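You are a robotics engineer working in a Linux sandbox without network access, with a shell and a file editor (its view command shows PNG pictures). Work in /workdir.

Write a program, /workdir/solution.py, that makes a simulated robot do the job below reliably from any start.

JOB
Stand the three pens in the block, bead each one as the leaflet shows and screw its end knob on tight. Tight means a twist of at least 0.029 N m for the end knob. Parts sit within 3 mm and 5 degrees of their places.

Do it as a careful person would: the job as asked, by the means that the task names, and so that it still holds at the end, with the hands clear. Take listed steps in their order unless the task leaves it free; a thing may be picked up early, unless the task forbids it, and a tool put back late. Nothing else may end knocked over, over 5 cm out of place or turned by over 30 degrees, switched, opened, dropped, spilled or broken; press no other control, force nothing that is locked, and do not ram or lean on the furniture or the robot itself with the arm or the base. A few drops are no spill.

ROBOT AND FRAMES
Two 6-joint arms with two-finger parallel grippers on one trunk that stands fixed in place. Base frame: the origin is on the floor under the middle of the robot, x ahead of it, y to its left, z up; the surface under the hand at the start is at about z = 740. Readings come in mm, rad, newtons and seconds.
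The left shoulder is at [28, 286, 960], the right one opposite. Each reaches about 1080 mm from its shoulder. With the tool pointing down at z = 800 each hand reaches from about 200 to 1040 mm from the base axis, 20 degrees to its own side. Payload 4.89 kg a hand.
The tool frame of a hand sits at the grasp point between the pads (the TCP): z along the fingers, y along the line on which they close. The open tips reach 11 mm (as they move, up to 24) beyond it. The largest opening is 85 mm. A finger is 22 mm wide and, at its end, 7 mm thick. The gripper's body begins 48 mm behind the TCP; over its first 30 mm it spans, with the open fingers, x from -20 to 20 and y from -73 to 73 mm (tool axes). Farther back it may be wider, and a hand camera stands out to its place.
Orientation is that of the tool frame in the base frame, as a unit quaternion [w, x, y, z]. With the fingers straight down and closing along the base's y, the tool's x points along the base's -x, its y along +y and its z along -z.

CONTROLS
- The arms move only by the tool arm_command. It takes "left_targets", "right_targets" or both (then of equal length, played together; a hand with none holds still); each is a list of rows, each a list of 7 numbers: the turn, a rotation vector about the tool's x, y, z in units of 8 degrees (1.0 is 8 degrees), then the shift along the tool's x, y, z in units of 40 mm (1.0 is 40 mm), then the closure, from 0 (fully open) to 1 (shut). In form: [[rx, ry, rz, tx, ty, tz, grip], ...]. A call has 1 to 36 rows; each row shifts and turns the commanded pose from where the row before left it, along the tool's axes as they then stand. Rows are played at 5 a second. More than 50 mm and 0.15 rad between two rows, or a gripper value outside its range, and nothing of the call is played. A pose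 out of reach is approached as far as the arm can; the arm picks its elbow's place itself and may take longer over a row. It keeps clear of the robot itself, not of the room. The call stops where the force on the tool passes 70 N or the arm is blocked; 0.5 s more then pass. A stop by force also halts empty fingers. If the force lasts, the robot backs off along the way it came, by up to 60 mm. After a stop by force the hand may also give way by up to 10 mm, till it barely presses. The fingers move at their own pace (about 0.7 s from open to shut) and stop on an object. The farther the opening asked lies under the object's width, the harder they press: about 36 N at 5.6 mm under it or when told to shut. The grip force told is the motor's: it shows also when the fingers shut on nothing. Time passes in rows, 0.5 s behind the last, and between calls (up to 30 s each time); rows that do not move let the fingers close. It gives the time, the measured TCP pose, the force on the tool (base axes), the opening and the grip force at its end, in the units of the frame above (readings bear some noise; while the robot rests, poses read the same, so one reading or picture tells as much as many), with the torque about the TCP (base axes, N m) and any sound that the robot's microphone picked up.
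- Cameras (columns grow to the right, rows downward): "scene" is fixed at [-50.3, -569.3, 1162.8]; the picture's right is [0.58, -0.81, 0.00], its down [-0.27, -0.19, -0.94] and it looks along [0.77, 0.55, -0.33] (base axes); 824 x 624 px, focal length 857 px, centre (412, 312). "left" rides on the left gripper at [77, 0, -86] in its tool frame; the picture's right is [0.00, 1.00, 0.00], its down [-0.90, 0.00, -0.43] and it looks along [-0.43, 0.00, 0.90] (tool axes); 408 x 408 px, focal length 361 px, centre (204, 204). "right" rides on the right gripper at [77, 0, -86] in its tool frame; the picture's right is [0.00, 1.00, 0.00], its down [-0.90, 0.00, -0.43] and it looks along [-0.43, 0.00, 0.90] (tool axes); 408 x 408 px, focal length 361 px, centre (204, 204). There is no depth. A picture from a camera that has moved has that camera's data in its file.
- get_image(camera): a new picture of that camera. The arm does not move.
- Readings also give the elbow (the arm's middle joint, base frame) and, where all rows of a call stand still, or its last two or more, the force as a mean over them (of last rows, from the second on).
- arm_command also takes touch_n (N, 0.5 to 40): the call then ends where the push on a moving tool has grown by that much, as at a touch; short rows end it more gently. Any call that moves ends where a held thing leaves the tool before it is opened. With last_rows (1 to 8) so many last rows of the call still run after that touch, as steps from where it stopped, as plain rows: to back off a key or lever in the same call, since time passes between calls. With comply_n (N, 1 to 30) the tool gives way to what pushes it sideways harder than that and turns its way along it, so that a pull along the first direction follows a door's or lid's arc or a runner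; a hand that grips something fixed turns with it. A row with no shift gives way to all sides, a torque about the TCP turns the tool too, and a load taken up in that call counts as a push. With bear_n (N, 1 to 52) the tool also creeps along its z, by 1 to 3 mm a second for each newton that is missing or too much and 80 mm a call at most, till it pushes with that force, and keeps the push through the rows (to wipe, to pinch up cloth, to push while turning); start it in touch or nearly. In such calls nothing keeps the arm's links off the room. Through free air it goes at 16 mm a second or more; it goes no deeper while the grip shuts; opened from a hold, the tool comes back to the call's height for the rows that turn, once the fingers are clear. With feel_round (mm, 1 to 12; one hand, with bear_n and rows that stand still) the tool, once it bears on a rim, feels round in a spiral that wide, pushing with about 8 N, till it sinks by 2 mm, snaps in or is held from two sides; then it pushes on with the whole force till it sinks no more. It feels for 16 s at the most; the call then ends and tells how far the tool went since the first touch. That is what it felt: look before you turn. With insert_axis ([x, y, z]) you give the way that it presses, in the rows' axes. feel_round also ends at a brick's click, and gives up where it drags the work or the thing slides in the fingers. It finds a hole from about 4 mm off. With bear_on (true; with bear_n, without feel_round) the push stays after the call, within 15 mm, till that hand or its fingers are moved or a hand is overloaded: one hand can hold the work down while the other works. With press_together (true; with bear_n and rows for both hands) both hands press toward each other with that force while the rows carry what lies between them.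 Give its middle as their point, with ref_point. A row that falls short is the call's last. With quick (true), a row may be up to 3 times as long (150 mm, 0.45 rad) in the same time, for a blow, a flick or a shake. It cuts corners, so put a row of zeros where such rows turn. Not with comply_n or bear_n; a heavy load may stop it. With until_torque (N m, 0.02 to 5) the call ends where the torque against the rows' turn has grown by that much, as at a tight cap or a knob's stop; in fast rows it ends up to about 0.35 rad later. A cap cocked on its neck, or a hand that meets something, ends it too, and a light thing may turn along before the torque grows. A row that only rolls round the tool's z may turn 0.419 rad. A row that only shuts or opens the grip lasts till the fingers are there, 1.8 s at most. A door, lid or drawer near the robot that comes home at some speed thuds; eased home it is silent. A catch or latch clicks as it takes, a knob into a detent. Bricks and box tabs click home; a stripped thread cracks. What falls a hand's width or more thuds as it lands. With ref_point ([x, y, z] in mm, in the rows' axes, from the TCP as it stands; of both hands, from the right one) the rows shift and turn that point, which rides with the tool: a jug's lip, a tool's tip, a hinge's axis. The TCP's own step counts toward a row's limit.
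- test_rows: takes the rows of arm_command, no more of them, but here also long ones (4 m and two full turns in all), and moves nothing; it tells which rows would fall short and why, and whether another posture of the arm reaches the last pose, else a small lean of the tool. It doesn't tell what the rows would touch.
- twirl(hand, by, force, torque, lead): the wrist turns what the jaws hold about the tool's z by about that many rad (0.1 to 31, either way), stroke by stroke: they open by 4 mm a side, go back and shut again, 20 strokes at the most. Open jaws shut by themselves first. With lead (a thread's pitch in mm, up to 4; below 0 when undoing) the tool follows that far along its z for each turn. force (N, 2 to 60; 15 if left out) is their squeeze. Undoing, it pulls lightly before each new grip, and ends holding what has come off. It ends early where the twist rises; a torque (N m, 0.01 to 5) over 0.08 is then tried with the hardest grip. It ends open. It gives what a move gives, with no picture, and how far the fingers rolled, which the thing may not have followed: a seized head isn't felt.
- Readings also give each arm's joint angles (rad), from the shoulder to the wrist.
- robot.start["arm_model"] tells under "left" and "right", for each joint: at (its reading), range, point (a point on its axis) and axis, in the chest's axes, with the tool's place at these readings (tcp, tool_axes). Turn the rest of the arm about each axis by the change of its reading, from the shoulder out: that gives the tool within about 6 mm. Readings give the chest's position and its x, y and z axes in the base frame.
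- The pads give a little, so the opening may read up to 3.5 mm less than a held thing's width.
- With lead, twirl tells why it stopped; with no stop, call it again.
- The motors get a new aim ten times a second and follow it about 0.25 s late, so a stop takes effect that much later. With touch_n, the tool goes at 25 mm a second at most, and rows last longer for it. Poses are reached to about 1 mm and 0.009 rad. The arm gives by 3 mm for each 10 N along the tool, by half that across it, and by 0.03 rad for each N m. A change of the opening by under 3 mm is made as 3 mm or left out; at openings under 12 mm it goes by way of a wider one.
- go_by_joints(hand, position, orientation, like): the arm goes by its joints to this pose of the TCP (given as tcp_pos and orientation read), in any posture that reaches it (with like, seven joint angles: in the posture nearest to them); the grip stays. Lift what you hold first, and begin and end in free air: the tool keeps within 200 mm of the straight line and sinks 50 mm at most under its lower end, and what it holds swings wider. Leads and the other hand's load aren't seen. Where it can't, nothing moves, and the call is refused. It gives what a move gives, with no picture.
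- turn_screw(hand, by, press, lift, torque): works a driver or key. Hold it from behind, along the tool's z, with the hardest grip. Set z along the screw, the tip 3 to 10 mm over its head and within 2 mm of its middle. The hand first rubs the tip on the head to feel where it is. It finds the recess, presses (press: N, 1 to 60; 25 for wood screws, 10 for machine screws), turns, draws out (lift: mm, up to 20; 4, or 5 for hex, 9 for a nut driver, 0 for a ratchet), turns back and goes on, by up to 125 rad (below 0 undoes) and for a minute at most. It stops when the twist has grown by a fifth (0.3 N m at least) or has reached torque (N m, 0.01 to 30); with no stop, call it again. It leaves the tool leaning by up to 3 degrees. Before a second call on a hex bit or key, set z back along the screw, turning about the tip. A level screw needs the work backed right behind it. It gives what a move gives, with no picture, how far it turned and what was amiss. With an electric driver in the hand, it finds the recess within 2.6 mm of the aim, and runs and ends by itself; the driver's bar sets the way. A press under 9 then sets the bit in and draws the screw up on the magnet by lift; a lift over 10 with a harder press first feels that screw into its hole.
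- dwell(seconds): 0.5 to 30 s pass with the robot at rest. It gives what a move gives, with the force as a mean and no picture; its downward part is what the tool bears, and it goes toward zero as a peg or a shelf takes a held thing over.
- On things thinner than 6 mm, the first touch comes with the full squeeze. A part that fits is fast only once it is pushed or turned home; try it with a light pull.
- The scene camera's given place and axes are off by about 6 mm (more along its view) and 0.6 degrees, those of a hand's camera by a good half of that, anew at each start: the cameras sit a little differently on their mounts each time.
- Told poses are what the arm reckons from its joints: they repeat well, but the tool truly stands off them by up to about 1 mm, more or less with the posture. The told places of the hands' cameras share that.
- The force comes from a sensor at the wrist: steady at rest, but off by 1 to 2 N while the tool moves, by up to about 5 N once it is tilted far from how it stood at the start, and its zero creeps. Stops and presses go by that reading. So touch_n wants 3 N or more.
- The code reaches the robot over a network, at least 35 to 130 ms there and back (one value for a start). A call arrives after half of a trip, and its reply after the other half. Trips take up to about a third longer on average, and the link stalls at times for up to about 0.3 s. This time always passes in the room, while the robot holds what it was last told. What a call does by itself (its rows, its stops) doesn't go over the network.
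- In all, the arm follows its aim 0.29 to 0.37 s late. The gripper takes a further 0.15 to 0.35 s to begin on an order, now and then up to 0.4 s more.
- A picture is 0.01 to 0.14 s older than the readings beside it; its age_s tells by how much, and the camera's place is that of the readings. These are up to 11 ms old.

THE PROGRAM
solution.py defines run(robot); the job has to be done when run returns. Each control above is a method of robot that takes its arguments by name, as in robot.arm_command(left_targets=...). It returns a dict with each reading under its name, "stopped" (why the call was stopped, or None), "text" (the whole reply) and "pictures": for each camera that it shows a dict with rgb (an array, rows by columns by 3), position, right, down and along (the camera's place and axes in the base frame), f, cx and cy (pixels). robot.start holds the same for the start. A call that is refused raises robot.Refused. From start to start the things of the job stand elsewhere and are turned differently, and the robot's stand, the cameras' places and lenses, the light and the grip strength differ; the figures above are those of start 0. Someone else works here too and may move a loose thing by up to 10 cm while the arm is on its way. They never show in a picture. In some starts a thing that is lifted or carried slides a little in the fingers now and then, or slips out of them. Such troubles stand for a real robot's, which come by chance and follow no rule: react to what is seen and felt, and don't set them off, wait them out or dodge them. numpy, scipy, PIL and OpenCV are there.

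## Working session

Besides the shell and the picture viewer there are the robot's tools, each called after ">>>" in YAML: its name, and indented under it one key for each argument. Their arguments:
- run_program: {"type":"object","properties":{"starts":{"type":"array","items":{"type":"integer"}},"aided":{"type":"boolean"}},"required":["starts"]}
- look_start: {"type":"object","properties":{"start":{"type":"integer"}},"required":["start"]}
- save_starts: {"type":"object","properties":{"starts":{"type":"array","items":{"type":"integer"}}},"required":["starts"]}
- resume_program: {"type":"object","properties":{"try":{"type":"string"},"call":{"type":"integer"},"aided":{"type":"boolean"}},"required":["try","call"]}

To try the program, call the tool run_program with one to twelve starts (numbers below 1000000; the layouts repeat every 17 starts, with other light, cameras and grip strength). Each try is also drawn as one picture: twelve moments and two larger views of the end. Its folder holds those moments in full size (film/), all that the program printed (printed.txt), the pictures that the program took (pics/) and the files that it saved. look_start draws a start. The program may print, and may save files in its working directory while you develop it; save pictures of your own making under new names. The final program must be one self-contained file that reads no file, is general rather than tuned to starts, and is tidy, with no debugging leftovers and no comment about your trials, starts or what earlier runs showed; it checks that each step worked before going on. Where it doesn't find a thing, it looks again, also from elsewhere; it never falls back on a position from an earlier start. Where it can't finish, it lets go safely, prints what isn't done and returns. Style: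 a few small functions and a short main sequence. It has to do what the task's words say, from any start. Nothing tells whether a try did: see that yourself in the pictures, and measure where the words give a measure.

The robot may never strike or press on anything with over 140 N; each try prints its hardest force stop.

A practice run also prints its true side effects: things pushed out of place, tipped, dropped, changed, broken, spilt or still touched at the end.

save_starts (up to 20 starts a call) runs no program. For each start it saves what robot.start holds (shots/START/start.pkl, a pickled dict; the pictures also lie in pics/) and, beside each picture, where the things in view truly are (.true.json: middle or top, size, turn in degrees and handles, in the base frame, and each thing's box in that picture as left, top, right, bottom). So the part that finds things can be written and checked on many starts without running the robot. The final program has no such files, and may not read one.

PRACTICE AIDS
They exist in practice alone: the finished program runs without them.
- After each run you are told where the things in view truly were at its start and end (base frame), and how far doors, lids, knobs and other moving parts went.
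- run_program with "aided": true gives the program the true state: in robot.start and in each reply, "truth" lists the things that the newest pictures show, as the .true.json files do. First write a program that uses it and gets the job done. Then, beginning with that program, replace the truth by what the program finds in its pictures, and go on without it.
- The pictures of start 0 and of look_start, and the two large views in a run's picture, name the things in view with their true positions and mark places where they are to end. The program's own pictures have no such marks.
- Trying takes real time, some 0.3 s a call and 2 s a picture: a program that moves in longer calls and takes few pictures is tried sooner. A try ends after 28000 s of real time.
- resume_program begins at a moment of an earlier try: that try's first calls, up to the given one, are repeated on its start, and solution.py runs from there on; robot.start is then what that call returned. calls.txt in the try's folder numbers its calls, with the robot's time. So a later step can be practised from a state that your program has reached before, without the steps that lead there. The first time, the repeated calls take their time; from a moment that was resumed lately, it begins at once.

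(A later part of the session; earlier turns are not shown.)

View /workdir/v/a.png

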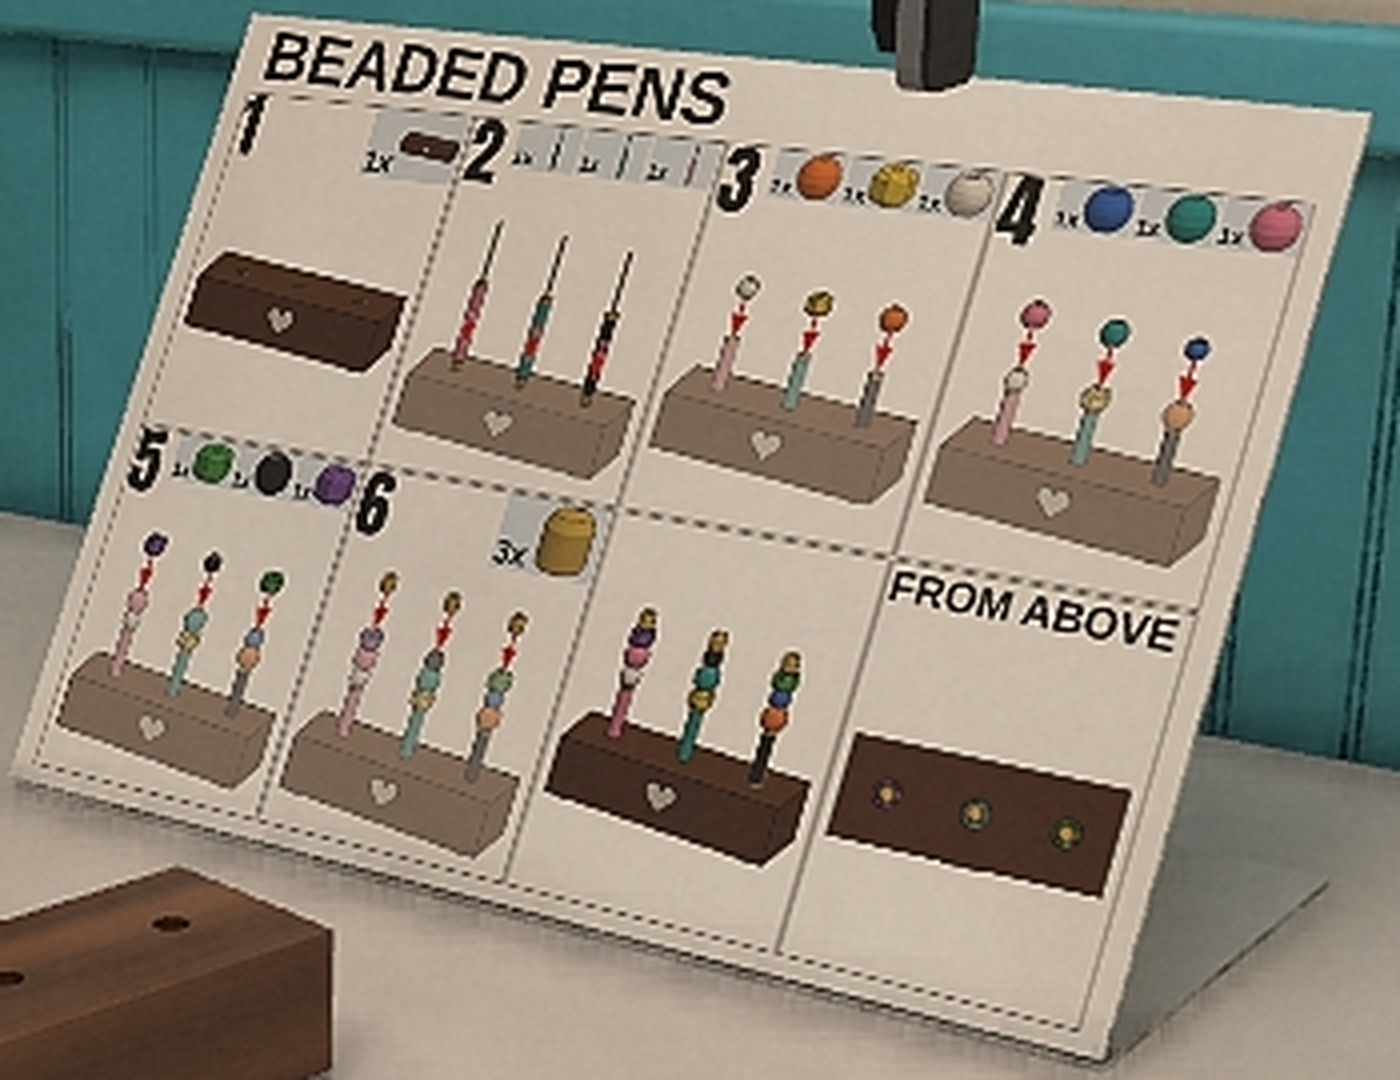

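```bash
cd /workdir; cat > lib0.py <<'E'
import numpy as np, pickle, cv2, time
from scipy.spatial.transform import Rotation as Rot
def pose(r,h):
    q=r[h+'_orientation']; return np.array(r[h+'_tcp_pos'],float),Rot.from_quat([q[1],q[2],q[3],q[0]]).as_matrix()
DOWN=np.diag([-1.,1,-1])
def Rz(d): return Rot.from_euler('z',d,degrees=True).as_matrix()
def Ry(d): return Rot.from_euler('y',d,degrees=True).as_matrix()
def Rx(d): return Rot.from_euler('x',d,degrees=True).as_matrix()
class B:
    def __init__(s,robot):
        s.robot=robot; s.r=robot.start; s.g={'left':0,'right':0}; s.n=0
    def rows(s,h,p,R,step=40,g=None):
        p0,R0=pose(s.r,h)
        rv=Rot.from_matrix(R0.T@R).as_rotvec(); d=np.array(p)-p0
        n=int(max(1,np.ceil(np.linalg.norm(d)/step),np.ceil(np.linalg.norm(rv)/0.14)))
        out=[]
        for i in range(n):
            Ri=R0@Rot.from_rotvec(rv*i/n).as_matrix()
            out.append([*(rv/n/np.radians(8)),*(Ri.T@d/n/40),s.g[h]])
        return [[float(x) for x in r] for r in out]
    def move(s,h,p,R=None,step=40,gap=None,verbose=True,**kw):
        if R is None: R=pose(s.r,h)[1]
        if gap is not None: s.g[h]=1-gap/85
        rows=s.rows(h,p,R,step)
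        for i in range(0,len(rows),36):
            s.r=s.robot.arm_command(**{h+'_targets':rows[i:i+36]},**kw)
            if s.r['stopped']: break
        p1,R1=pose(s.r,h)
        if verbose: print(h,'t',s.r['clock'],'err',np.round(p1-p,2),np.round(np.degrees(Rot.from_matrix(R.T@R1).as_rotvec()),2),'F',s.r[h+'_ft_force'],'gap',s.r[h+'_finger_gap'],s.r[h+'_grasp_force'],s.r['stopped'],list(s.r.get('pictures',{})))
        return s.r
    def grip(s,h,gap):
        s.g[h]=1-gap/85
        s.r=s.robot.arm_command(**{h+'_targets':[[0,0,0,0,0,0,s.g[h]]]})
        print('grip',gap,s.r[h+'_finger_gap'],s.r[h+'_grasp_force'],s.r['clock'])
    def shot(s,c,name=None):
        r=s.robot.get_image(camera=c)
        s.n+=1
        pickle.dump((r,s.r),open(f'{name or s.n}.pkl','wb'))
        return r
E
cat lib0.py > solution.py; cat >> solution.py <<'E'
def run(robot):
    b=B(robot)
    print(robot.start.keys())
    b.move('left',[660,267,900],DOWN)
    print(b.r['text']); print(b.r.keys())
    b.move('left',[660,267,900],DOWN)
    b.move('left',[660,267,900],DOWN)
    r=b.shot('left'); print(r['text'],r.keys())
    b.move('left',[660,267,810],DOWN)
    b.shot('left')
    b.move('left',[660,267,900],DOWN)
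    b.move('right',[550,-200,900],DOWN)
    b.shot('right')
    b.move('right',[495,-174,800],DOWN)
    b.shot('right')
    b.move('right',[567,-90,800],DOWN)
    b.shot('right')
    for g in (60,40,30,20,12,0):
        b.grip('right',g); b.shot('right')
    b.move('right',[653,-18,830],DOWN,gap=85)
    b.shot('right')
    b.shot('scene')
E
```

```text
(no output)
```

>>> run_program:
  starts: [0]
  aided: true

```text
start 0: the program ran to its end; ended at 24 s after 28 calls; force stops 0; side effects: none; picture: runs/002_start0/film.png
truly, at the start (base frame, mm): pen block middle [653.0, -18.0, 763.0], turned 166.0 degrees; beadable pen middle [674.0, 267.0, 761.0], turned -95.0 degrees; small bead middle [631.0, -261.0, 755.0], turned -70.0 degrees; large bead middle [495.0, -174.0, 757.0], turned 115.0 degrees; hexagon bead middle [581.0, -282.0, 755.0], turned 91.0 degrees; beadable pen middle [669.0, 214.0, 761.0], turned -95.0 degrees; hexagon bead middle [651.0, -120.0, 755.0], turned -128.0 degrees; large bead middle [581.0, -222.0, 757.0], turned 91.0 degrees; small bead middle [495.0, -213.0, 755.0], turned -108.0 degrees; beadable pen middle [679.0, 319.0, 761.0], turned -95.0 degrees; large bead middle [516.0, -273.0, 757.0], turned 33.0 degrees; small bead middle [567.0, -90.0, 748.0], turned 106.0 degrees; hexagon bead middle [494.0, -128.0, 755.0], turned -160.0 degrees; end knob middle [460.0, -163.0, 755.0], turned 91.0 degrees; end knob middle [461.0, -223.0, 755.0], turned 91.0 degrees; end knob middle [461.0, -283.0, 755.0], turned 91.0 degrees
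truly, at the end (base frame, mm): pen block middle [653.0, -18.0, 763.0], turned 166.0 degrees; beadable pen middle [674.0, 267.0, 761.0], turned -95.0 degrees; small bead middle [631.0, -261.0, 755.0], turned -70.0 degrees; large bead middle [495.0, -174.0, 757.0], turned 115.0 degrees; hexagon bead middle [581.0, -282.0, 755.0], turned 91.0 degrees; beadable pen middle [669.0, 214.0, 761.0], turned -95.0 degrees; hexagon bead middle [651.0, -120.0, 755.0], turned -128.0 degrees; large bead middle [581.0, -222.0, 757.0], turned 91.0 degrees; small bead middle [495.0, -213.0, 755.0], turned -108.0 degrees; beadable pen middle [679.0, 319.0, 761.0], turned -95.0 degrees; large bead middle [516.0, -273.0, 757.0], turned 33.0 degrees; small bead middle [567.0, -90.0, 748.0], turned 106.0 degrees; hexagon bead middle [494.0, -128.0, 755.0], turned -160.0 degrees; end knob middle [460.0, -163.0, 755.0], turned 91.0 degrees; end knob middle [461.0, -223.0, 755.0], turned 91.0 degrees; end knob middle [461.0, -283.0, 755.0], turned 91.0 degrees
joint angles', 'left_elbow', 'right_tcp_pos', 'right_orientation', 'right_ft_force', 'right_ft_torque', 'right_finger_gap', 'right_grasp_force', 'right_joint angles', 'right_elbow', 'chest position', 'chest axes', 'truth', 'pictures', 'arm_model'])
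left t 2.0 err [ 0.6  0.  -0.1] [0.11 0.   0.  ] F [0.2, -0.1, -0.1] gap 85.1 0.0 None []
clock: 2.0
left_tcp_pos: [660.6, 267.0, 899.9]
left_orientation: [0.0, 0.0, 1.0, -0.001]
left_ft_force: [0.2, -0.1, -0.1]
left_ft_torque: [0.01, 0.02, 0.0]
left_finger_gap: 85.1
left_grasp_force: 0.0
left_joint angles: [0.031, 0.417, 0.0, 1.71, 2.126, 1.569, 0.031]
left_elbow: [231.9, 408.1, 1349.0]
right_tcp_pos: [550.0, -367.9, 1085.0]
right_orientation: [0.001, -0.001, 1.0, -0.002]
right_ft_force: [-0.1, -0.8, -1.4]
right_ft_torque: [0.13, -0.02, 0.0]
right_finger_gap: 85.1
right_grasp_force: 0.0
right_joint angles: [-0.168, -0.033, 0.0, 1.752, 1.723, 1.574, -0.169]
right_elbow: [48.1, -411.0, 1385.0]
left joints allow a turn about the tool's z of: [2.967, -2.967]
chest position: [-0.1, -0.0, 960.0]
chest axes: [[1.0, 0.0, 0.0], [0.0, 1.0, 0.0], [0.0, 0.0, 1.0]]
dict_keys(['stopped', 'text', 'clock', 'left_tcp_pos', 'left_orientation', 'left_ft_force', 'left_ft_torque', 'left_finger_gap', 'left_grasp_force', 'left_joint angles', 'left_elbow', 'right_tcp_pos', 'right_orientation', 'right_ft_force', 'right_ft_torque', 'right_finger_gap', 'right_grasp_force', 'right_joint angles', 'right_elbow', "left joints allow a turn about the tool's z of", 'chest position', 'chest axes', 'truth', 'pictures'])
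left t 3.0 err [-0.7 -0.7 -0.4] [ 0.   -0.11 -0.11] F [-0.2, -0.2, 0.3] gap 85.1 0.0 None []
left t 4.0 err [ 0.2 -0.3  0.7] [ 0.   -0.11 -0.11] F [0.3, 0.3, 0.1] gap 85.1 0.0 None []
taken dict_keys(['stopped', 'text', 'taken', 'truth', 'pictures'])
left t 5.5 err [-0.6  1.2 -0.7] [0.   0.34 0.34] F [-0.2, -0.3, 0.3] gap 85.1 0.1 None []
left t 7.0 err [ 0.5 -0.8  0.3] [ 0.   -0.11 -0.23] F [0.2, -0.2, -1.1] gap 85.1 0.1 None []
right t 9.2 err [-0.3  0.1 -0.3] [ 0.34  0.   -0.11] F [-0.9, -0.1, -0.5] gap 85.1 0.0 None []
right t 10.7 err [0.4 0.7 0.6] [-0.23  0.11 -0.11] F [-0.4, 0.2, -0.1] gap 85.1 0.1 None []
right t 12.2 err [ 0.3 -0.6 -0.4] [-0.11  0.23  0.34] F [-0.9, -0.6, -0.4] gap 85.1 0.0 None []
grip 60 60.5 0.0 13.9
grip 40 40.3 0.1 15.4
grip 30 30.4 0.1 17.0
grip 20 20.3 0.0 18.5
grip 12 12.5 0.0 20.1
grip 0 0.0 26.3 21.8
right t 23.5 err [-0.2  0.2  0.8] [ 0.23 -0.23 -0.11] F [-0.5, -0.8, -0.5] gap 85.1 0.1 None []
```

```bash
cd /workdir; ls runs/002_start0 runs/002_start0/pics; cat runs/002_start0/calls.txt | head -8; cat > mont.py <<'E'
import sys
from PIL import Image, ImageDraw
out,cols,scale=sys.argv[1],int(sys.argv[2]),float(sys.argv[3]); fs=sys.argv[4:]
ims=[Image.open(f).convert('RGB') for f in fs]
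w=int(max(i.width for i in ims)*scale); h=int(max(i.height for i in ims)*scale)
M=Image.new('RGB',(w*cols,h*((len(ims)+cols-1)//cols)))
for k,i in enumerate(ims):
    i=i.resize((int(i.width*scale),int(i.height*scale)),Image.LANCZOS)
    ImageDraw.Draw(i).text((2,2),fs[k].split('/')[-1],fill=(255,255,0))
    M.paste(i,(w*(k%cols),h*(k//cols)))
M.save(out)
E
P=runs/002_start0/pics; python3 mont.py v/a.png 2 2 $(ls $P/*left.png | tail -2) $(ls $P/*right.png | grep -v 000_ | head -2);  python3 mont.py v/b.png 4 1 $(ls $P/*right.png | tail -8)
```

```text
runs/002_start0:
1.pkl
10.pkl
11.pkl
12.pkl
13.pkl
2.pkl
3.pkl
4.pkl
5.pkl
6.pkl
7.pkl
8.pkl
9.pkl
calls.txt
film
film.png
pics
printed.txt
solution.py

runs/002_start0/pics:
000_left.json
000_left.png
000_right.json
000_right.png
000_scene.json
000_scene.png
004_left.json
004_left.png
007_left.json
007_left.png
010_right.json
010_right.png
013_right.json
013_right.png
015_right.json
015_right.png
017_right.json
017_right.png
019_right.json
019_right.png
022_right.json
022_right.png
024_right.json
024_right.png
026_right.json
026_right.png
028_right.json
028_right.png
031_right.json
031_right.png
032_scene.json
032_scene.png
1 2.0 s arm_command
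2 3.0 s arm_command
3 4.0 s arm_command
4 4.1 s get_image
5 5.5 s arm_command
6 5.6 s get_image
7 7.0 s arm_command
8 9.2 s arm_command
```

View /workdir/v/a.png

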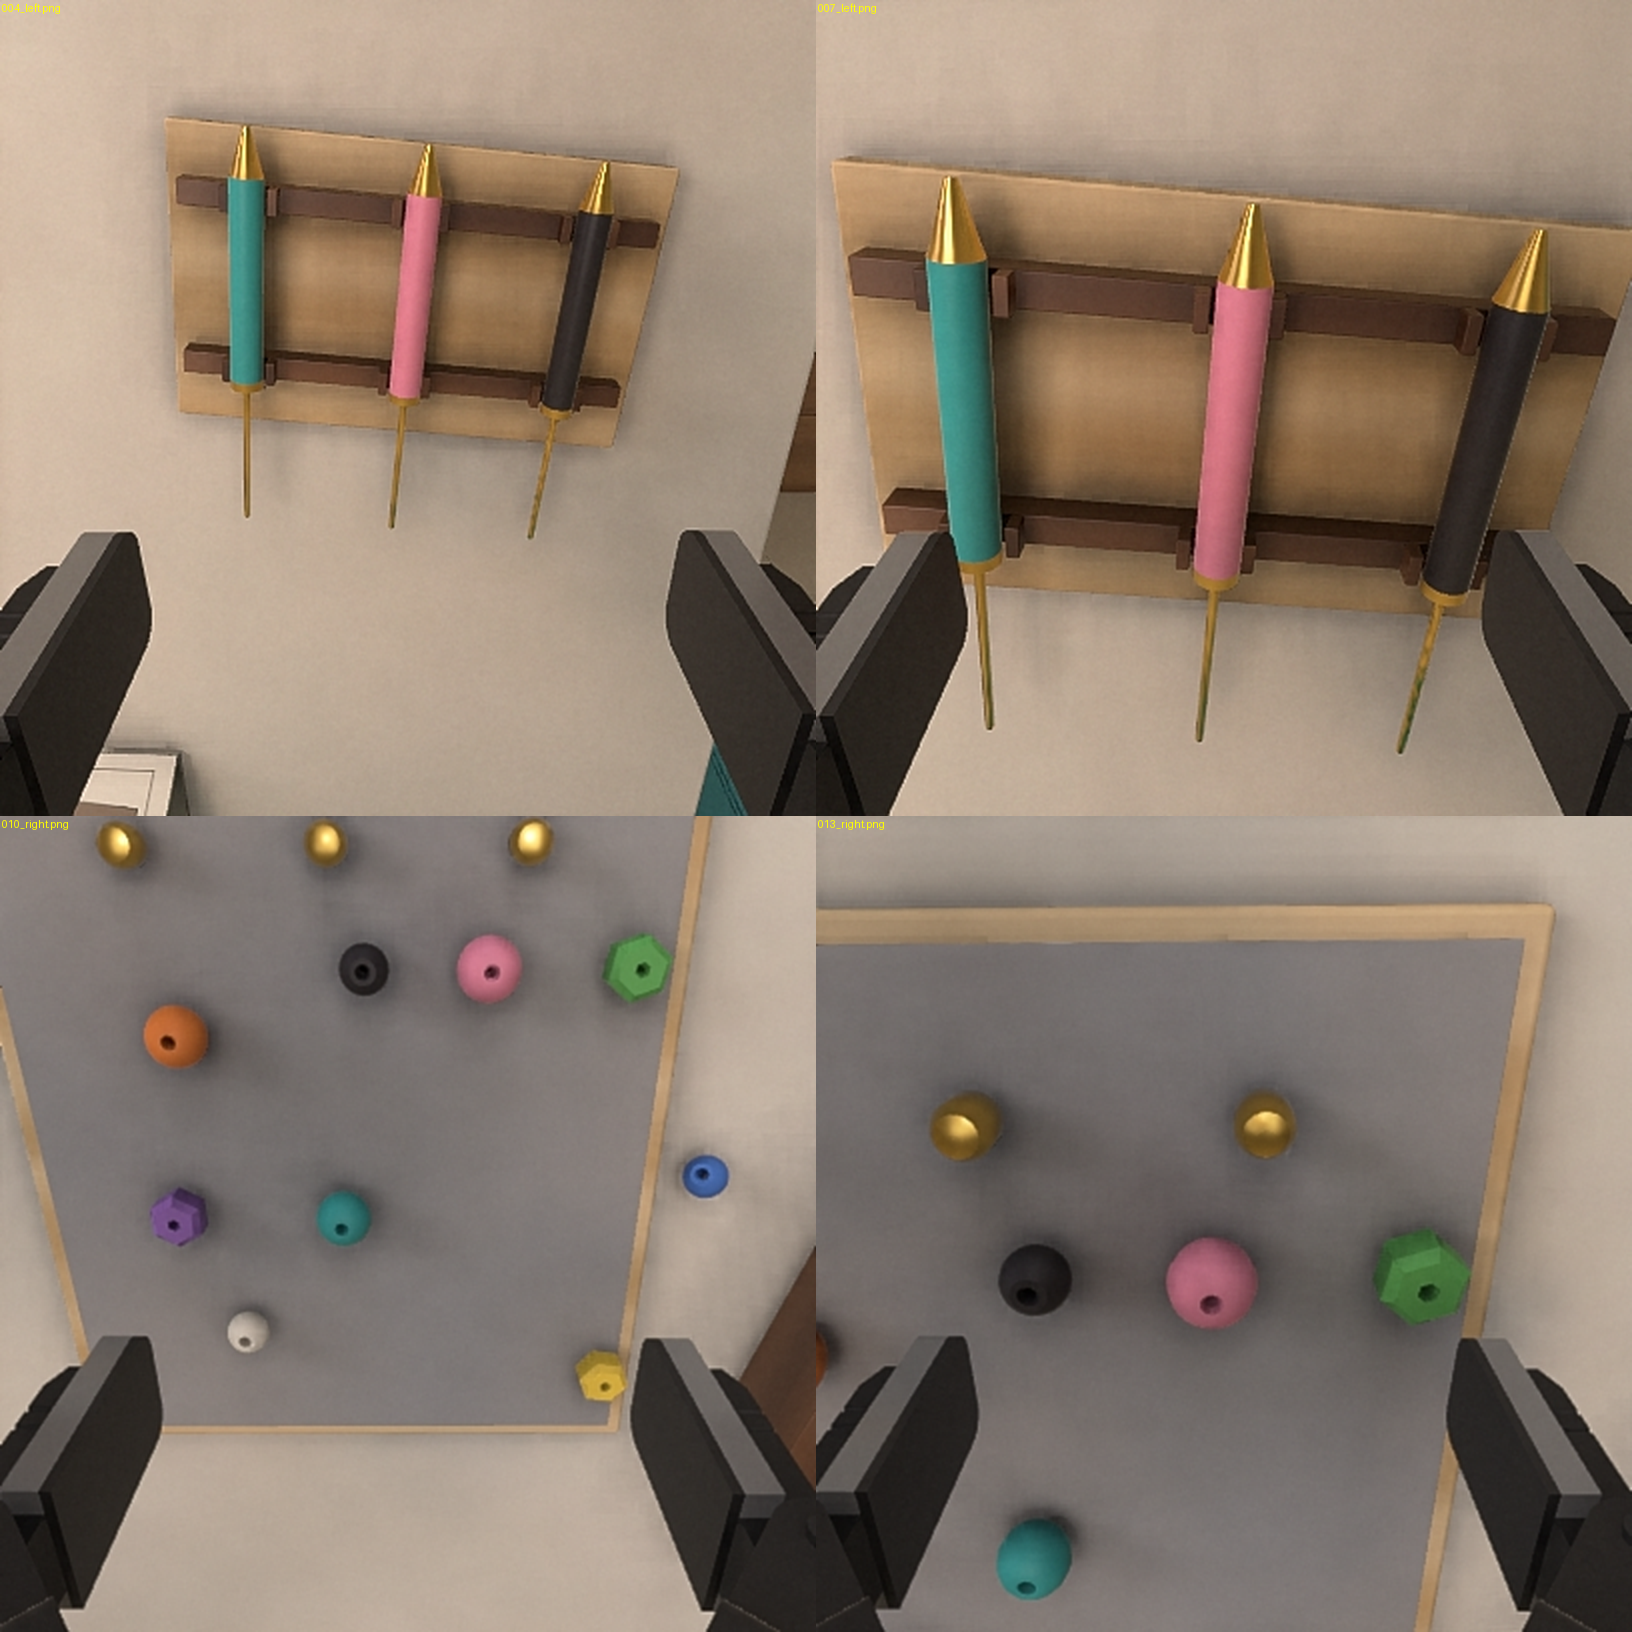

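View /workdir/v/b.png

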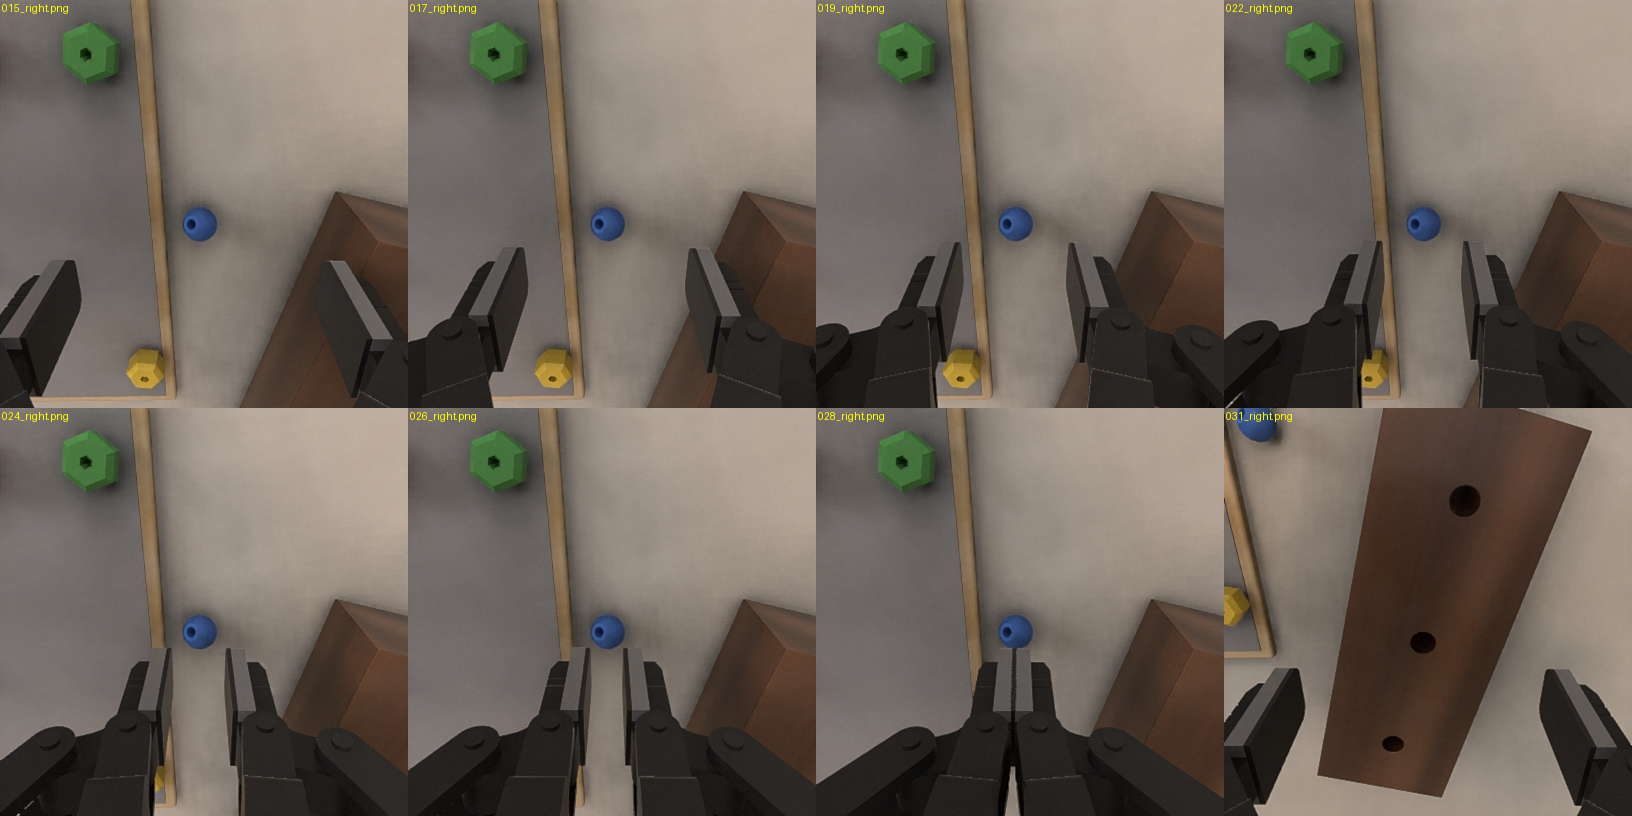

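```bash
cd /workdir; cat > m.py <<'E'
import json,numpy as np
def cam(f): return {k:np.array(v) for k,v in json.load(open(f)).items()}
def onz(c,u,v,z):
    d=c['along']+c['right']*(u-c['cx'])/c['f']+c['down']*(v-c['cy'])/c['f']
    return c['position']+d*(z-c['position'][2])/d[2]
if __name__=='__main__':
    c=cam('runs/002_start0/pics/007_left.json')
    P=[onz(c,(u-816)/2,v/2,761) for u,v in [(1254,204),(1246,287),(1217,577),(1215,588),(1200,741)]]
    print(np.round(P,1),[np.linalg.norm(p-P[0]).round(1) for p in P])
    c=cam('runs/002_start0/pics/031_right.json')
    P=[onz(c,u-1224,v-408,787) for u,v in [(1465,501),(1423,642),(1393,744),(1317,775),(1442,797),(1592,432),(1449,501),(1481,501)]]
    print(np.round(P,1))
E
python3 m.py
cat lib0.py > solution.py; cat >> solution.py <<'E'
def run(robot):
    b=B(robot)
    b.move('right',[600,-150,900],DOWN)
    def c(rows,**kw):
        p0=pose(b.r,'right')[0]
        b.r=robot.arm_command(right_targets=rows,**kw)
        p=pose(b.r,'right')[0]
        print(len(rows),np.round(np.array(rows)[:,3:6].sum(0)*40*[-1,1,-1],2),'d',np.round(p-p0,1),p,b.r['right_orientation'],b.r['clock'])
    z=[0]*7
    for i in range(4): c([z])
    for i in range(2): c([z]*5)
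    for i in range(2):
        b.r=robot.dwell(seconds=2); print(b.r['right_tcp_pos'])
    for i in range(8): c([[0,0,0,-0.2/40,0,0,0]])
    for i in range(6): c([[0,0,0,0,0,5/40,0]])
    for i in range(6): c([[0,0,0,0,0,(-1)**i*20/40,0]])
    for i in range(6): c([[0,0,0,0,0,(-1)**i*2/40,0]]*5+[z]*3)
    for i in range(6): c([[0,0,0,0,0,(-1)**i*2/40,0]]*5,touch_n=4)
    for i in range(4): c([[0,0,0,0,(-1)**i*2/40,0,0]]*5,comply_n=10)
    print(robot.test_rows(right_targets=[[0,0,20,0,0,0,0]]))
E
```

```text
[[605.3 273.7 761. ]
 [620.7 272.4 761. ]
 [689.2 266.3 761. ]
 [692.4 265.8 761. ]
 [742.5 261.4 761. ]] [np.float64(0.0), np.float64(15.5), np.float64(84.2), np.float64(87.4), np.float64(137.8)]
[[594.6  -4.6 787. ]
 [651.5 -19.4 787. ]
 [708.9 -34.2 787. ]
 [730.6 -74.  787. ]
 [746.6  -9.7 787. ]
 [573.   35.4 787. ]
 [594.6 -10.1 787. ]
 [594.6   1.  787. ]]
```

>>> run_program:
  starts: [0]

```text
start 0: the program ran to its end; ended at 68 s after 46 calls; force stops 0; side effects: none; picture: runs/003_start0/film.png
truly, at the start (base frame, mm): pen block middle [653.0, -18.0, 763.0], turned 166.0 degrees; beadable pen middle [674.0, 267.0, 761.0], turned -95.0 degrees; small bead middle [631.0, -261.0, 755.0], turned -70.0 degrees; large bead middle [495.0, -174.0, 757.0], turned 115.0 degrees; hexagon bead middle [581.0, -282.0, 755.0], turned 91.0 degrees; beadable pen middle [669.0, 214.0, 761.0], turned -95.0 degrees; hexagon bead middle [651.0, -120.0, 755.0], turned -128.0 degrees; large bead middle [581.0, -222.0, 757.0], turned 91.0 degrees; small bead middle [495.0, -213.0, 755.0], turned -108.0 degrees; beadable pen middle [679.0, 319.0, 761.0], turned -95.0 degrees; large bead middle [516.0, -273.0, 757.0], turned 33.0 degrees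; small bead middle [567.0, -90.0, 748.0], turned 106.0 degrees; hexagon bead middle [494.0, -128.0, 755.0], turned -160.0 degrees; end knob middle [460.0, -163.0, 755.0], turned 91.0 degrees; end knob middle [461.0, -223.0, 755.0], turned 91.0 degrees; end knob middle [461.0, -283.0, 755.0], turned 91.0 degrees
truly, at the end (base frame, mm): pen block middle [653.0, -18.0, 763.0], turned 166.0 degrees; beadable pen middle [674.0, 267.0, 761.0], turned -95.0 degrees; small bead middle [631.0, -261.0, 755.0], turned -70.0 degrees; large bead middle [495.0, -174.0, 757.0], turned 115.0 degrees; hexagon bead middle [581.0, -282.0, 755.0], turned 91.0 degrees; beadable pen middle [669.0, 214.0, 761.0], turned -95.0 degrees; hexagon bead middle [651.0, -120.0, 755.0], turned -128.0 degrees; large bead middle [581.0, -222.0, 757.0], turned 91.0 degrees; small bead middle [495.0, -213.0, 755.0], turned -108.0 degrees; beadable pen middle [679.0, 319.0, 761.0], turned -95.0 degrees; large bead middle [516.0, -273.0, 757.0], turned 33.0 degrees; small bead middle [567.0, -90.0, 748.0], turned 106.0 degrees; hexagon bead middle [494.0, -128.0, 755.0], turned -160.0 degrees; end knob middle [460.0, -163.0, 755.0], turned 91.0 degrees; end knob middle [461.0, -223.0, 755.0], turned 91.0 degrees; end knob middle [461.0, -283.0, 755.0], turned 91.0 degrees
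9.7  885.1] [0.001, -0.001, 1.0, -0.002] 26.2
1 [-0.  0. -5.] d [-0.2  0.  -5.2] [ 601.9 -149.7  879.9] [0.001, -0.001, 1.0, -0.002] 27.2
1 [-0.  0. -5.] d [ 0.1  0.1 -5. ] [ 602.  -149.6  874.9] [0.001, -0.001, 1.0, -0.002] 28.2
1 [-0.  0. -5.] d [ 0.2 -0.2 -5.2] [ 602.2 -149.8  869.7] [0.001, -0.001, 1.0, -0.002] 29.2
1 [ -0.   0. -20.] d [ -0.7  -0.2 -19.5] [ 601.5 -150.   850.2] [0.001, -0.001, 1.0, -0.002] 30.1
1 [-0.  0. 20.] d [ 0.6 -0.1 20. ] [ 602.1 -150.1  870.2] [0.001, -0.001, 1.0, -0.002] 31.1
1 [ -0.   0. -20.] d [  0.3  -0.1 -20.5] [ 602.4 -150.2  849.7] [0.0, -0.001, 1.0, -0.002] 32.1
1 [-0.  0. 20.] d [-0.1  0.  20.5] [ 602.3 -150.2  870.2] [0.001, -0.001, 1.0, -0.002] 33.1
1 [ -0.   0. -20.] d [ -0.1   0.2 -19.9] [ 602.2 -150.   850.3] [0.001, -0.001, 1.0, -0.002] 34.0
1 [-0.  0. 20.] d [ 0.2 -0.2 20. ] [ 602.4 -150.2  870.3] [0.001, -0.001, 1.0, -0.002] 35.0
8 [ -0.   0. -10.] d [  0.    0.  -10.5] [ 602.4 -150.2  859.8] [0.001, -0.001, 1.0, -0.002] 37.5
8 [-0.  0. 10.] d [ 0.   0.1 10.3] [ 602.4 -150.1  870.1] [0.001, -0.001, 1.0, -0.002] 39.9
8 [ -0.   0. -10.] d [ -0.3  -0.4 -10.1] [ 602.1 -150.5  860. ] [0.001, -0.001, 1.0, -0.002] 42.3
8 [-0.  0. 10.] d [0.2 0.1 9.6] [ 602.3 -150.4  869.6] [0.001, -0.001, 1.0, -0.002] 44.7
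8 [ -0.   0. -10.] d [  0.1  -0.1 -10. ] [ 602.4 -150.5  859.6] [0.001, -0.001, 1.0, -0.002] 47.0
8 [-0.  0. 10.] d [-0.4 -0.1 10.7] [ 602.  -150.6  870.3] [0.001, -0.001, 1.0, -0.002] 49.5
5 [ -0.   0. -10.] d [ -0.1   0.4 -10.6] [ 601.9 -150.2  859.7] [0.001, -0.001, 1.0, -0.002] 51.3
5 [-0.  0. 10.] d [ 0.1 -0.3  9.7] [ 602.  -150.5  869.4] [0.001, -0.001, 1.0, -0.002] 53.0
5 [ -0.   0. -10.] d [ 0.   0.  -9.6] [ 602.  -150.5  859.8] [0.001, -0.001, 1.0, -0.002] 54.8
5 [-0.  0. 10.] d [-0.2  0.  10.4] [ 601.8 -150.5  870.2] [0.001, -0.001, 1.0, -0.002] 56.6
5 [ -0.   0. -10.] d [ -0.1   0.  -10.5] [ 601.7 -150.5  859.7] [0.001, -0.001, 1.0, -0.002] 58.4
5 [-0.  0. 10.] d [ 0.8  0.3 10.5] [ 602.5 -150.2  870.2] [0.001, -0.001, 1.0, -0.002] 60.2
5 [-0. 10. -0.] d [-0.7 10.8 -0.2] [ 601.8 -139.4  870. ] [0.001, -0.001, 1.0, -0.002] 62.1
5 [ -0. -10.  -0.] d [  0.2 -11.    0.2] [ 602.  -150.4  870.2] [0.001, -0.001, 1.0, -0.002] 63.8
5 [-0. 10. -0.] d [-0.3 10.2 -0.4] [ 601.7 -140.2  869.8] [0.001, -0.001, 1.0, -0.002] 65.6
5 [ -0. -10.  -0.] d [ -0.2 -10.    0. ] [ 601.5 -150.2  869.8] [0.001, -0.001, 1.0, -0.002] 67.4
{'stopped': None, 'text': 'every row is in reach', 'every row is in reach': '', 'pictures': {}}
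```

```bash
cd /workdir; cat $(ls -d runs/* | tail -1)/printed.txt | cut -c1-700
```

```text
right t 2.4 err [-0.3  0.   0.3] [ 0.34  0.   -0.11] F [-0.8, -0.3, -0.7] gap 85.1 0.1 None []
1 [0 0 0] d [ 0.  -0.1 -0.1] [ 599.7 -150.1  900.2] [0.001, -0.001, 1.0, -0.002] 3.4
1 [0 0 0] d [0.  0.  0.1] [ 599.7 -150.1  900.3] [0.001, -0.001, 1.0, -0.002] 4.4
1 [0 0 0] d [0. 0. 0.] [ 599.7 -150.1  900.3] [0.001, -0.001, 1.0, -0.002] 5.4
1 [0 0 0] d [0. 0. 0.] [ 599.7 -150.1  900.3] [0.001, -0.001, 1.0, -0.002] 6.4
5 [0 0 0] d [0.1 0.  0. ] [ 599.8 -150.1  900.3] [0.001, -0.001, 1.0, -0.002] 8.2
5 [0 0 0] d [0. 0. 0.] [ 599.8 -150.1  900.3] [0.001, -0.001, 1.0, -0.002] 10.0
[599.8, -150.1, 900.3]
[599.7, -150.1, 900.3]
1 [ 0.2  0.  -0. ] d [0.1 0.  0. ] [ 599.8 -150.1  900.3] [0.001, -0.001, 1.0, -0.002] 16.2
1 [ 0.2  0.  -0. ] d [ 1.5 -0.4 -0.2] [ 601.3 -150.5  900.1] [0.001, -0.001, 1.0, -0.002] 17.2
1 [ 0.2  0.  -0. ] d [-0.1  0.   0.1] [ 601.2 -150.5  900.2] [0.001, -0.001, 1.0, -0.002] 18.2
1 [ 0.2  0.  -0. ] d [0. 0. 0.] [ 601.2 -150.5  900.2] [0.001, -0.001, 1.0, -0.002] 19.2
1 [ 0.2  0.  -0. ] d [0. 0. 0.] [ 601.2 -150.5  900.2] [0.001, -0.001, 1.0, -0.002] 20.3
1 [ 0.2  0.  -0. ] d [0. 0. 0.] [ 601.2 -150.5  900.2] [0.001, -0.001, 1.0, -0.002] 21.3
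1 [ 0.2  0.  -0. ] d [ 0.8  0.8 -0.1] [ 602.  -149.7  900.1] [0.001, -0.001, 1.0, -0.002] 22.3
1 [ 0.2  0.  -0. ] d [0.1 0.  0. ] [ 602.1 -149.7  900.1] [0.001, -0.001, 1.0, -0.002] 23.3
1 [-0.  0. -5.] d [-0.1  0.1 -5.1] [ 602.  -149.6  895. ] [0.001, -0.001, 1.0, -0.002] 24.2
1 [-0.  0. -5.] d [-0.1 -0.1 -5.1] [ 601.9 -149.7  889.9] [0.001, -0.001, 1.0, -0.002] 25.2
1 [-0.  0. -5.] d [ 0.2  0.  -4.8] [ 602.1 -149.7  885.1] [0.001, -0.001, 1.0, -0.002] 26.2
1 [-0.  0. -5.] d [-0.2  0.  -5.2] [ 601.9 -149.7  879.9] [0.001, -0.001, 1.0, -0.002] 27.2
1 [-0.  0. -5.] d [ 0.1  0.1 -5. ] [ 602.  -149.6  874.9] [0.001, -0.001, 1.0, -0.002] 28.2
1 [-0.  0. -5.] d [ 0.2 -0.2 -5.2] [ 602.2 -149.8  869.7] [0.001, -0.001, 1.0, -0.002] 29.2
1 [ -0.   0. -20.] d [ -0.7  -0.2 -19.5] [ 601.5 -150.   850.2] [0.001, -0.001, 1.0, -0.002] 30.1
1 [-0.  0. 20.] d [ 0.6 -0.1 20. ] [ 602.1 -150.1  870.2] [0.001, -0.001, 1.0, -0.002] 31.1
1 [ -0.   0. -20.] d [  0.3  -0.1 -20.5] [ 602.4 -150.2  849.7] [0.0, -0.001, 1.0, -0.002] 32.1
1 [-0.  0. 20.] d [-0.1  0.  20.5] [ 602.3 -150.2  870.2] [0.001, -0.001, 1.0, -0.002] 33.1
1 [ -0.   0. -20.] d [ -0.1   0.2 -19.9] [ 602.2 -150.   850.3] [0.001, -0.001, 1.0, -0.002] 34.0
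1 [-0.  0. 20.] d [ 0.2 -0.2 20. ] [ 602.4 -150.2  870.3] [0.001, -0.001, 1.0, -0.002] 35.0
8 [ -0.   0. -10.] d [  0.    0.  -10.5] [ 602.4 -150.2  859.8] [0.001, -0.001, 1.0, -0.002] 37.5
8 [-0.  0. 10.] d [ 0.   0.1 10.3] [ 602.4 -150.1  870.1] [0.001, -0.001, 1.0, -0.002] 39.9
8 [ -0.   0. -10.] d [ -0.3  -0.4 -10.1] [ 602.1 -150.5  860. ] [0.001, -0.001, 1.0, -0.002] 42.3
8 [-0.  0. 10.] d [0.2 0.1 9.6] [ 602.3 -150.4  869.6] [0.001, -0.001, 1.0, -0.002] 44.7
8 [ -0.   0. -10.] d [  0.1  -0.1 -10. ] [ 602.4 -150.5  859.6] [0.001, -0.001, 1.0, -0.002] 47.0
8 [-0.  0. 10.] d [-0.4 -0.1 10.7] [ 602.  -150.6  870.3] [0.001, -0.001, 1.0, -0.002] 49.5
5 [ -0.   0. -10.] d [ -0.1   0.4 -10.6] [ 601.9 -150.2  859.7] [0.001, -0.001, 1.0, -0.002] 51.3
5 [-0.  0. 10.] d [ 0.1 -0.3  9.7] [ 602.  -150.5  869.4] [0.001, -0.001, 1.0, -0.002] 53.0
5 [ -0.   0. -10.] d [ 0.   0.  -9.6] [ 602.  -150.5  859.8] [0.001, -0.001, 1.0, -0.002] 54.8
5 [-0.  0. 10.] d [-0.2  0.  10.4] [ 601.8 -150.5  870.2] [0.001, -0.001, 1.0, -0.002] 56.6
5 [ -0.   0. -10.] d [ -0.1   0.  -10.5] [ 601.7 -150.5  859.7] [0.001, -0.001, 1.0, -0.002] 58.4
5 [-0.  0. 10.] d [ 0.8  0.3 10.5] [ 602.5 -150.2  870.2] [0.001, -0.001, 1.0, -0.002] 60.2
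5 [-0. 10. -0.] d [-0.7 10.8 -0.2] [ 601.8 -139.4  870. ] [0.001, -0.001, 1.0, -0.002] 62.1
5 [ -0. -10.  -0.] d [  0.2 -11.    0.2] [ 602.  -150.4  870.2] [0.001, -0.001, 1.0, -0.002] 63.8
5 [-0. 10. -0.] d [-0.3 10.2 -0.4] [ 601.7 -140.2  869.8] [0.001, -0.001, 1.0, -0.002] 65.6
5 [ -0. -10.  -0.] d [ -0.2 -10.    0. ] [ 601.5 -150.2  869.8] [0.001, -0.001, 1.0, -0.002] 67.4
{'stopped': None, 'text': 'every row is in reach', 'every row is in reach': '', 'pictures': {}}
```

```bash
cd /workdir; cat > lib0.py <<'E'
import numpy as np, pickle, cv2, time
from scipy.spatial.transform import Rotation as Rot
UP=np.array([0,0,1.])
def unit(v): v=np.array(v,float); return v/np.linalg.norm(v)
def pose(r,h):
    q=r[h+'_orientation']; return np.array(r[h+'_tcp_pos'],float),Rot.from_quat([q[1],q[2],q[3],q[0]]).as_matrix()
DOWN=np.diag([-1.,1,-1])
def Rz(d): return Rot.from_euler('z',d,degrees=True).as_matrix()
def Ry(d): return Rot.from_euler('y',d,degrees=True).as_matrix()
def Rx(d): return Rot.from_euler('x',d,degrees=True).as_matrix()
def att(head,tilt=0): return Rz(head)@Ry(-tilt)@DOWN
class B:
    def __init__(s,robot):
        s.robot=robot; s.r=robot.start; s.n=0
        s.g={h:(1. if s.r[h+'_grasp_force']>5 else max(0,1-s.r[h+'_finger_gap']/85)) for h in('left','right')}
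        s.c={h:pose(s.r,h) for h in s.g}; s.k={h:1 for h in s.g}
    def rows(s,h,p,R,step=40):
        p0,R0=s.c[h]
        rv=Rot.from_matrix(R0.T@R).as_rotvec(); d=np.array(p)-p0
        n=int(max(1,np.ceil(np.linalg.norm(d)/step),np.ceil(np.linalg.norm(rv)/0.14)))
        out=[]
        for i in range(n):
            Ri=R0@Rot.from_rotvec(rv*i/n).as_matrix()
            out.append([*(rv/n/np.radians(8)),*(Ri.T@d/n/40),s.g[h]])
        return [[float(x) for x in r] for r in out]
    def rep(s,h,tag=''):
        r=s.r; print(tag,h[0],'t',r['clock'],r[h+'_tcp_pos'],'F',r[h+'_ft_force'],'T',r[h+'_ft_torque'],'gap',r[h+'_finger_gap'],r[h+'_grasp_force'],r['stopped'] or '',[l for l in r['text'].split('\n') if not l.startswith(('left','right','clock','chest'))])
    def sync(s,h): s.c[h]=pose(s.r,h); s.k[h]=1
    def move(s,h,p,R=None,step=40,gap=None,v=True,**kw):
        if R is None: R=s.c[h][1]
        p=np.array(p,float)
        if gap is not None: s.g[h]=1-gap/85
        rows=s.rows(h,p,R,step)
        for i in range(0,len(rows),36):
            s.r=s.robot.arm_command(**{h+'_targets':rows[i:i+36]},**kw)
            if s.r['stopped']: break
        p1,R1=pose(s.r,h)
        e=p1-p
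        if s.r['stopped'] or np.linalg.norm(e)>3 or 'bear_n' in kw or 'comply_n' in kw: s.sync(h)
        else:
            s.k[h]+=1; k=max(1/s.k[h],.15)
            s.c[h]=(p+k*e,R@Rot.from_rotvec(k*Rot.from_matrix(R.T@R1).as_rotvec()).as_matrix())
        if v or s.r['stopped'] or np.linalg.norm(e)>3: s.rep(h,f'e{np.round(e,1)}')
        return s.r
    def by(s,h,d,**kw): return s.move(h,s.c[h][0]+np.array(d),**kw)
    def grip(s,h,gap):
        s.g[h]=1-gap/85
        s.r=s.robot.arm_command(**{h+'_targets':[[0,0,0,0,0,0,s.g[h]]]})
        s.rep(h,'grip')
    def shot(s,c,name=None):
        r=s.robot.get_image(camera=c)
        s.n+=1
        pickle.dump((r,s.r),open(f'{name or s.n}.pkl','wb'))
        s.truth=r.get('truth')
        return r
    def tr(s,name,near=None,d=40):
        for t in s.truth or []:
            if name in t['name'] and (near is None or np.hypot(t['centre'][0]-near[0],t['centre'][1]-near[1])<d): print('   ',t['name'],t['centre'],t['yaw'],t['tilt'],t['foot_top_z'],{k:v for k,v in t.items() if k not in('name','centre','yaw','tilt','foot_top_z','box','size')})
E
cat lib0.py > solution.py; cat >> solution.py <<'E'
def run(robot):
    b=B(robot)
    c=np.array([669,214.4,761.]); a=Rz(-5)@[1,0,0]
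    g=c+a*(53-67.5)
    R=att(-5,-45)
    b.move('left',g-17*R[:,2]+60*UP,R,gap=30)
    b.move('left',g-17*R[:,2],R,touch_n=5); b.shot('left')
    b.grip('left',0); b.shot('left')
    b.by('left',120*UP); b.shot('left')
    R=att(-90,45); hole=np.array([653,-18,787.])
    b.move('left',[660,100,920],att(-45,0))
    b.move('left',hole+UP*(53+10)-17*R[:,2],R); b.shot('left'); b.tr('beadable',hole)
    b.move('right',[600,-130,900],att(60,30)); b.shot('right')
    b.move('right',[540,-20,900],att(20,30)); b.shot('right');b.shot('scene')
    for i in range(6):
        r=b.by('left',-8*UP,step=2,touch_n=5)
        if r['stopped']: break
    b.shot('left'); b.shot('right'); b.tr('beadable',hole); b.tr('block')
    b.grip('left',30); b.shot('right'); b.tr('beadable',hole)
    b.by('left',-60*R[:,2]); b.shot('left'); b.shot('right');b.tr('beadable',hole)
E
```

```text
(no output)
```

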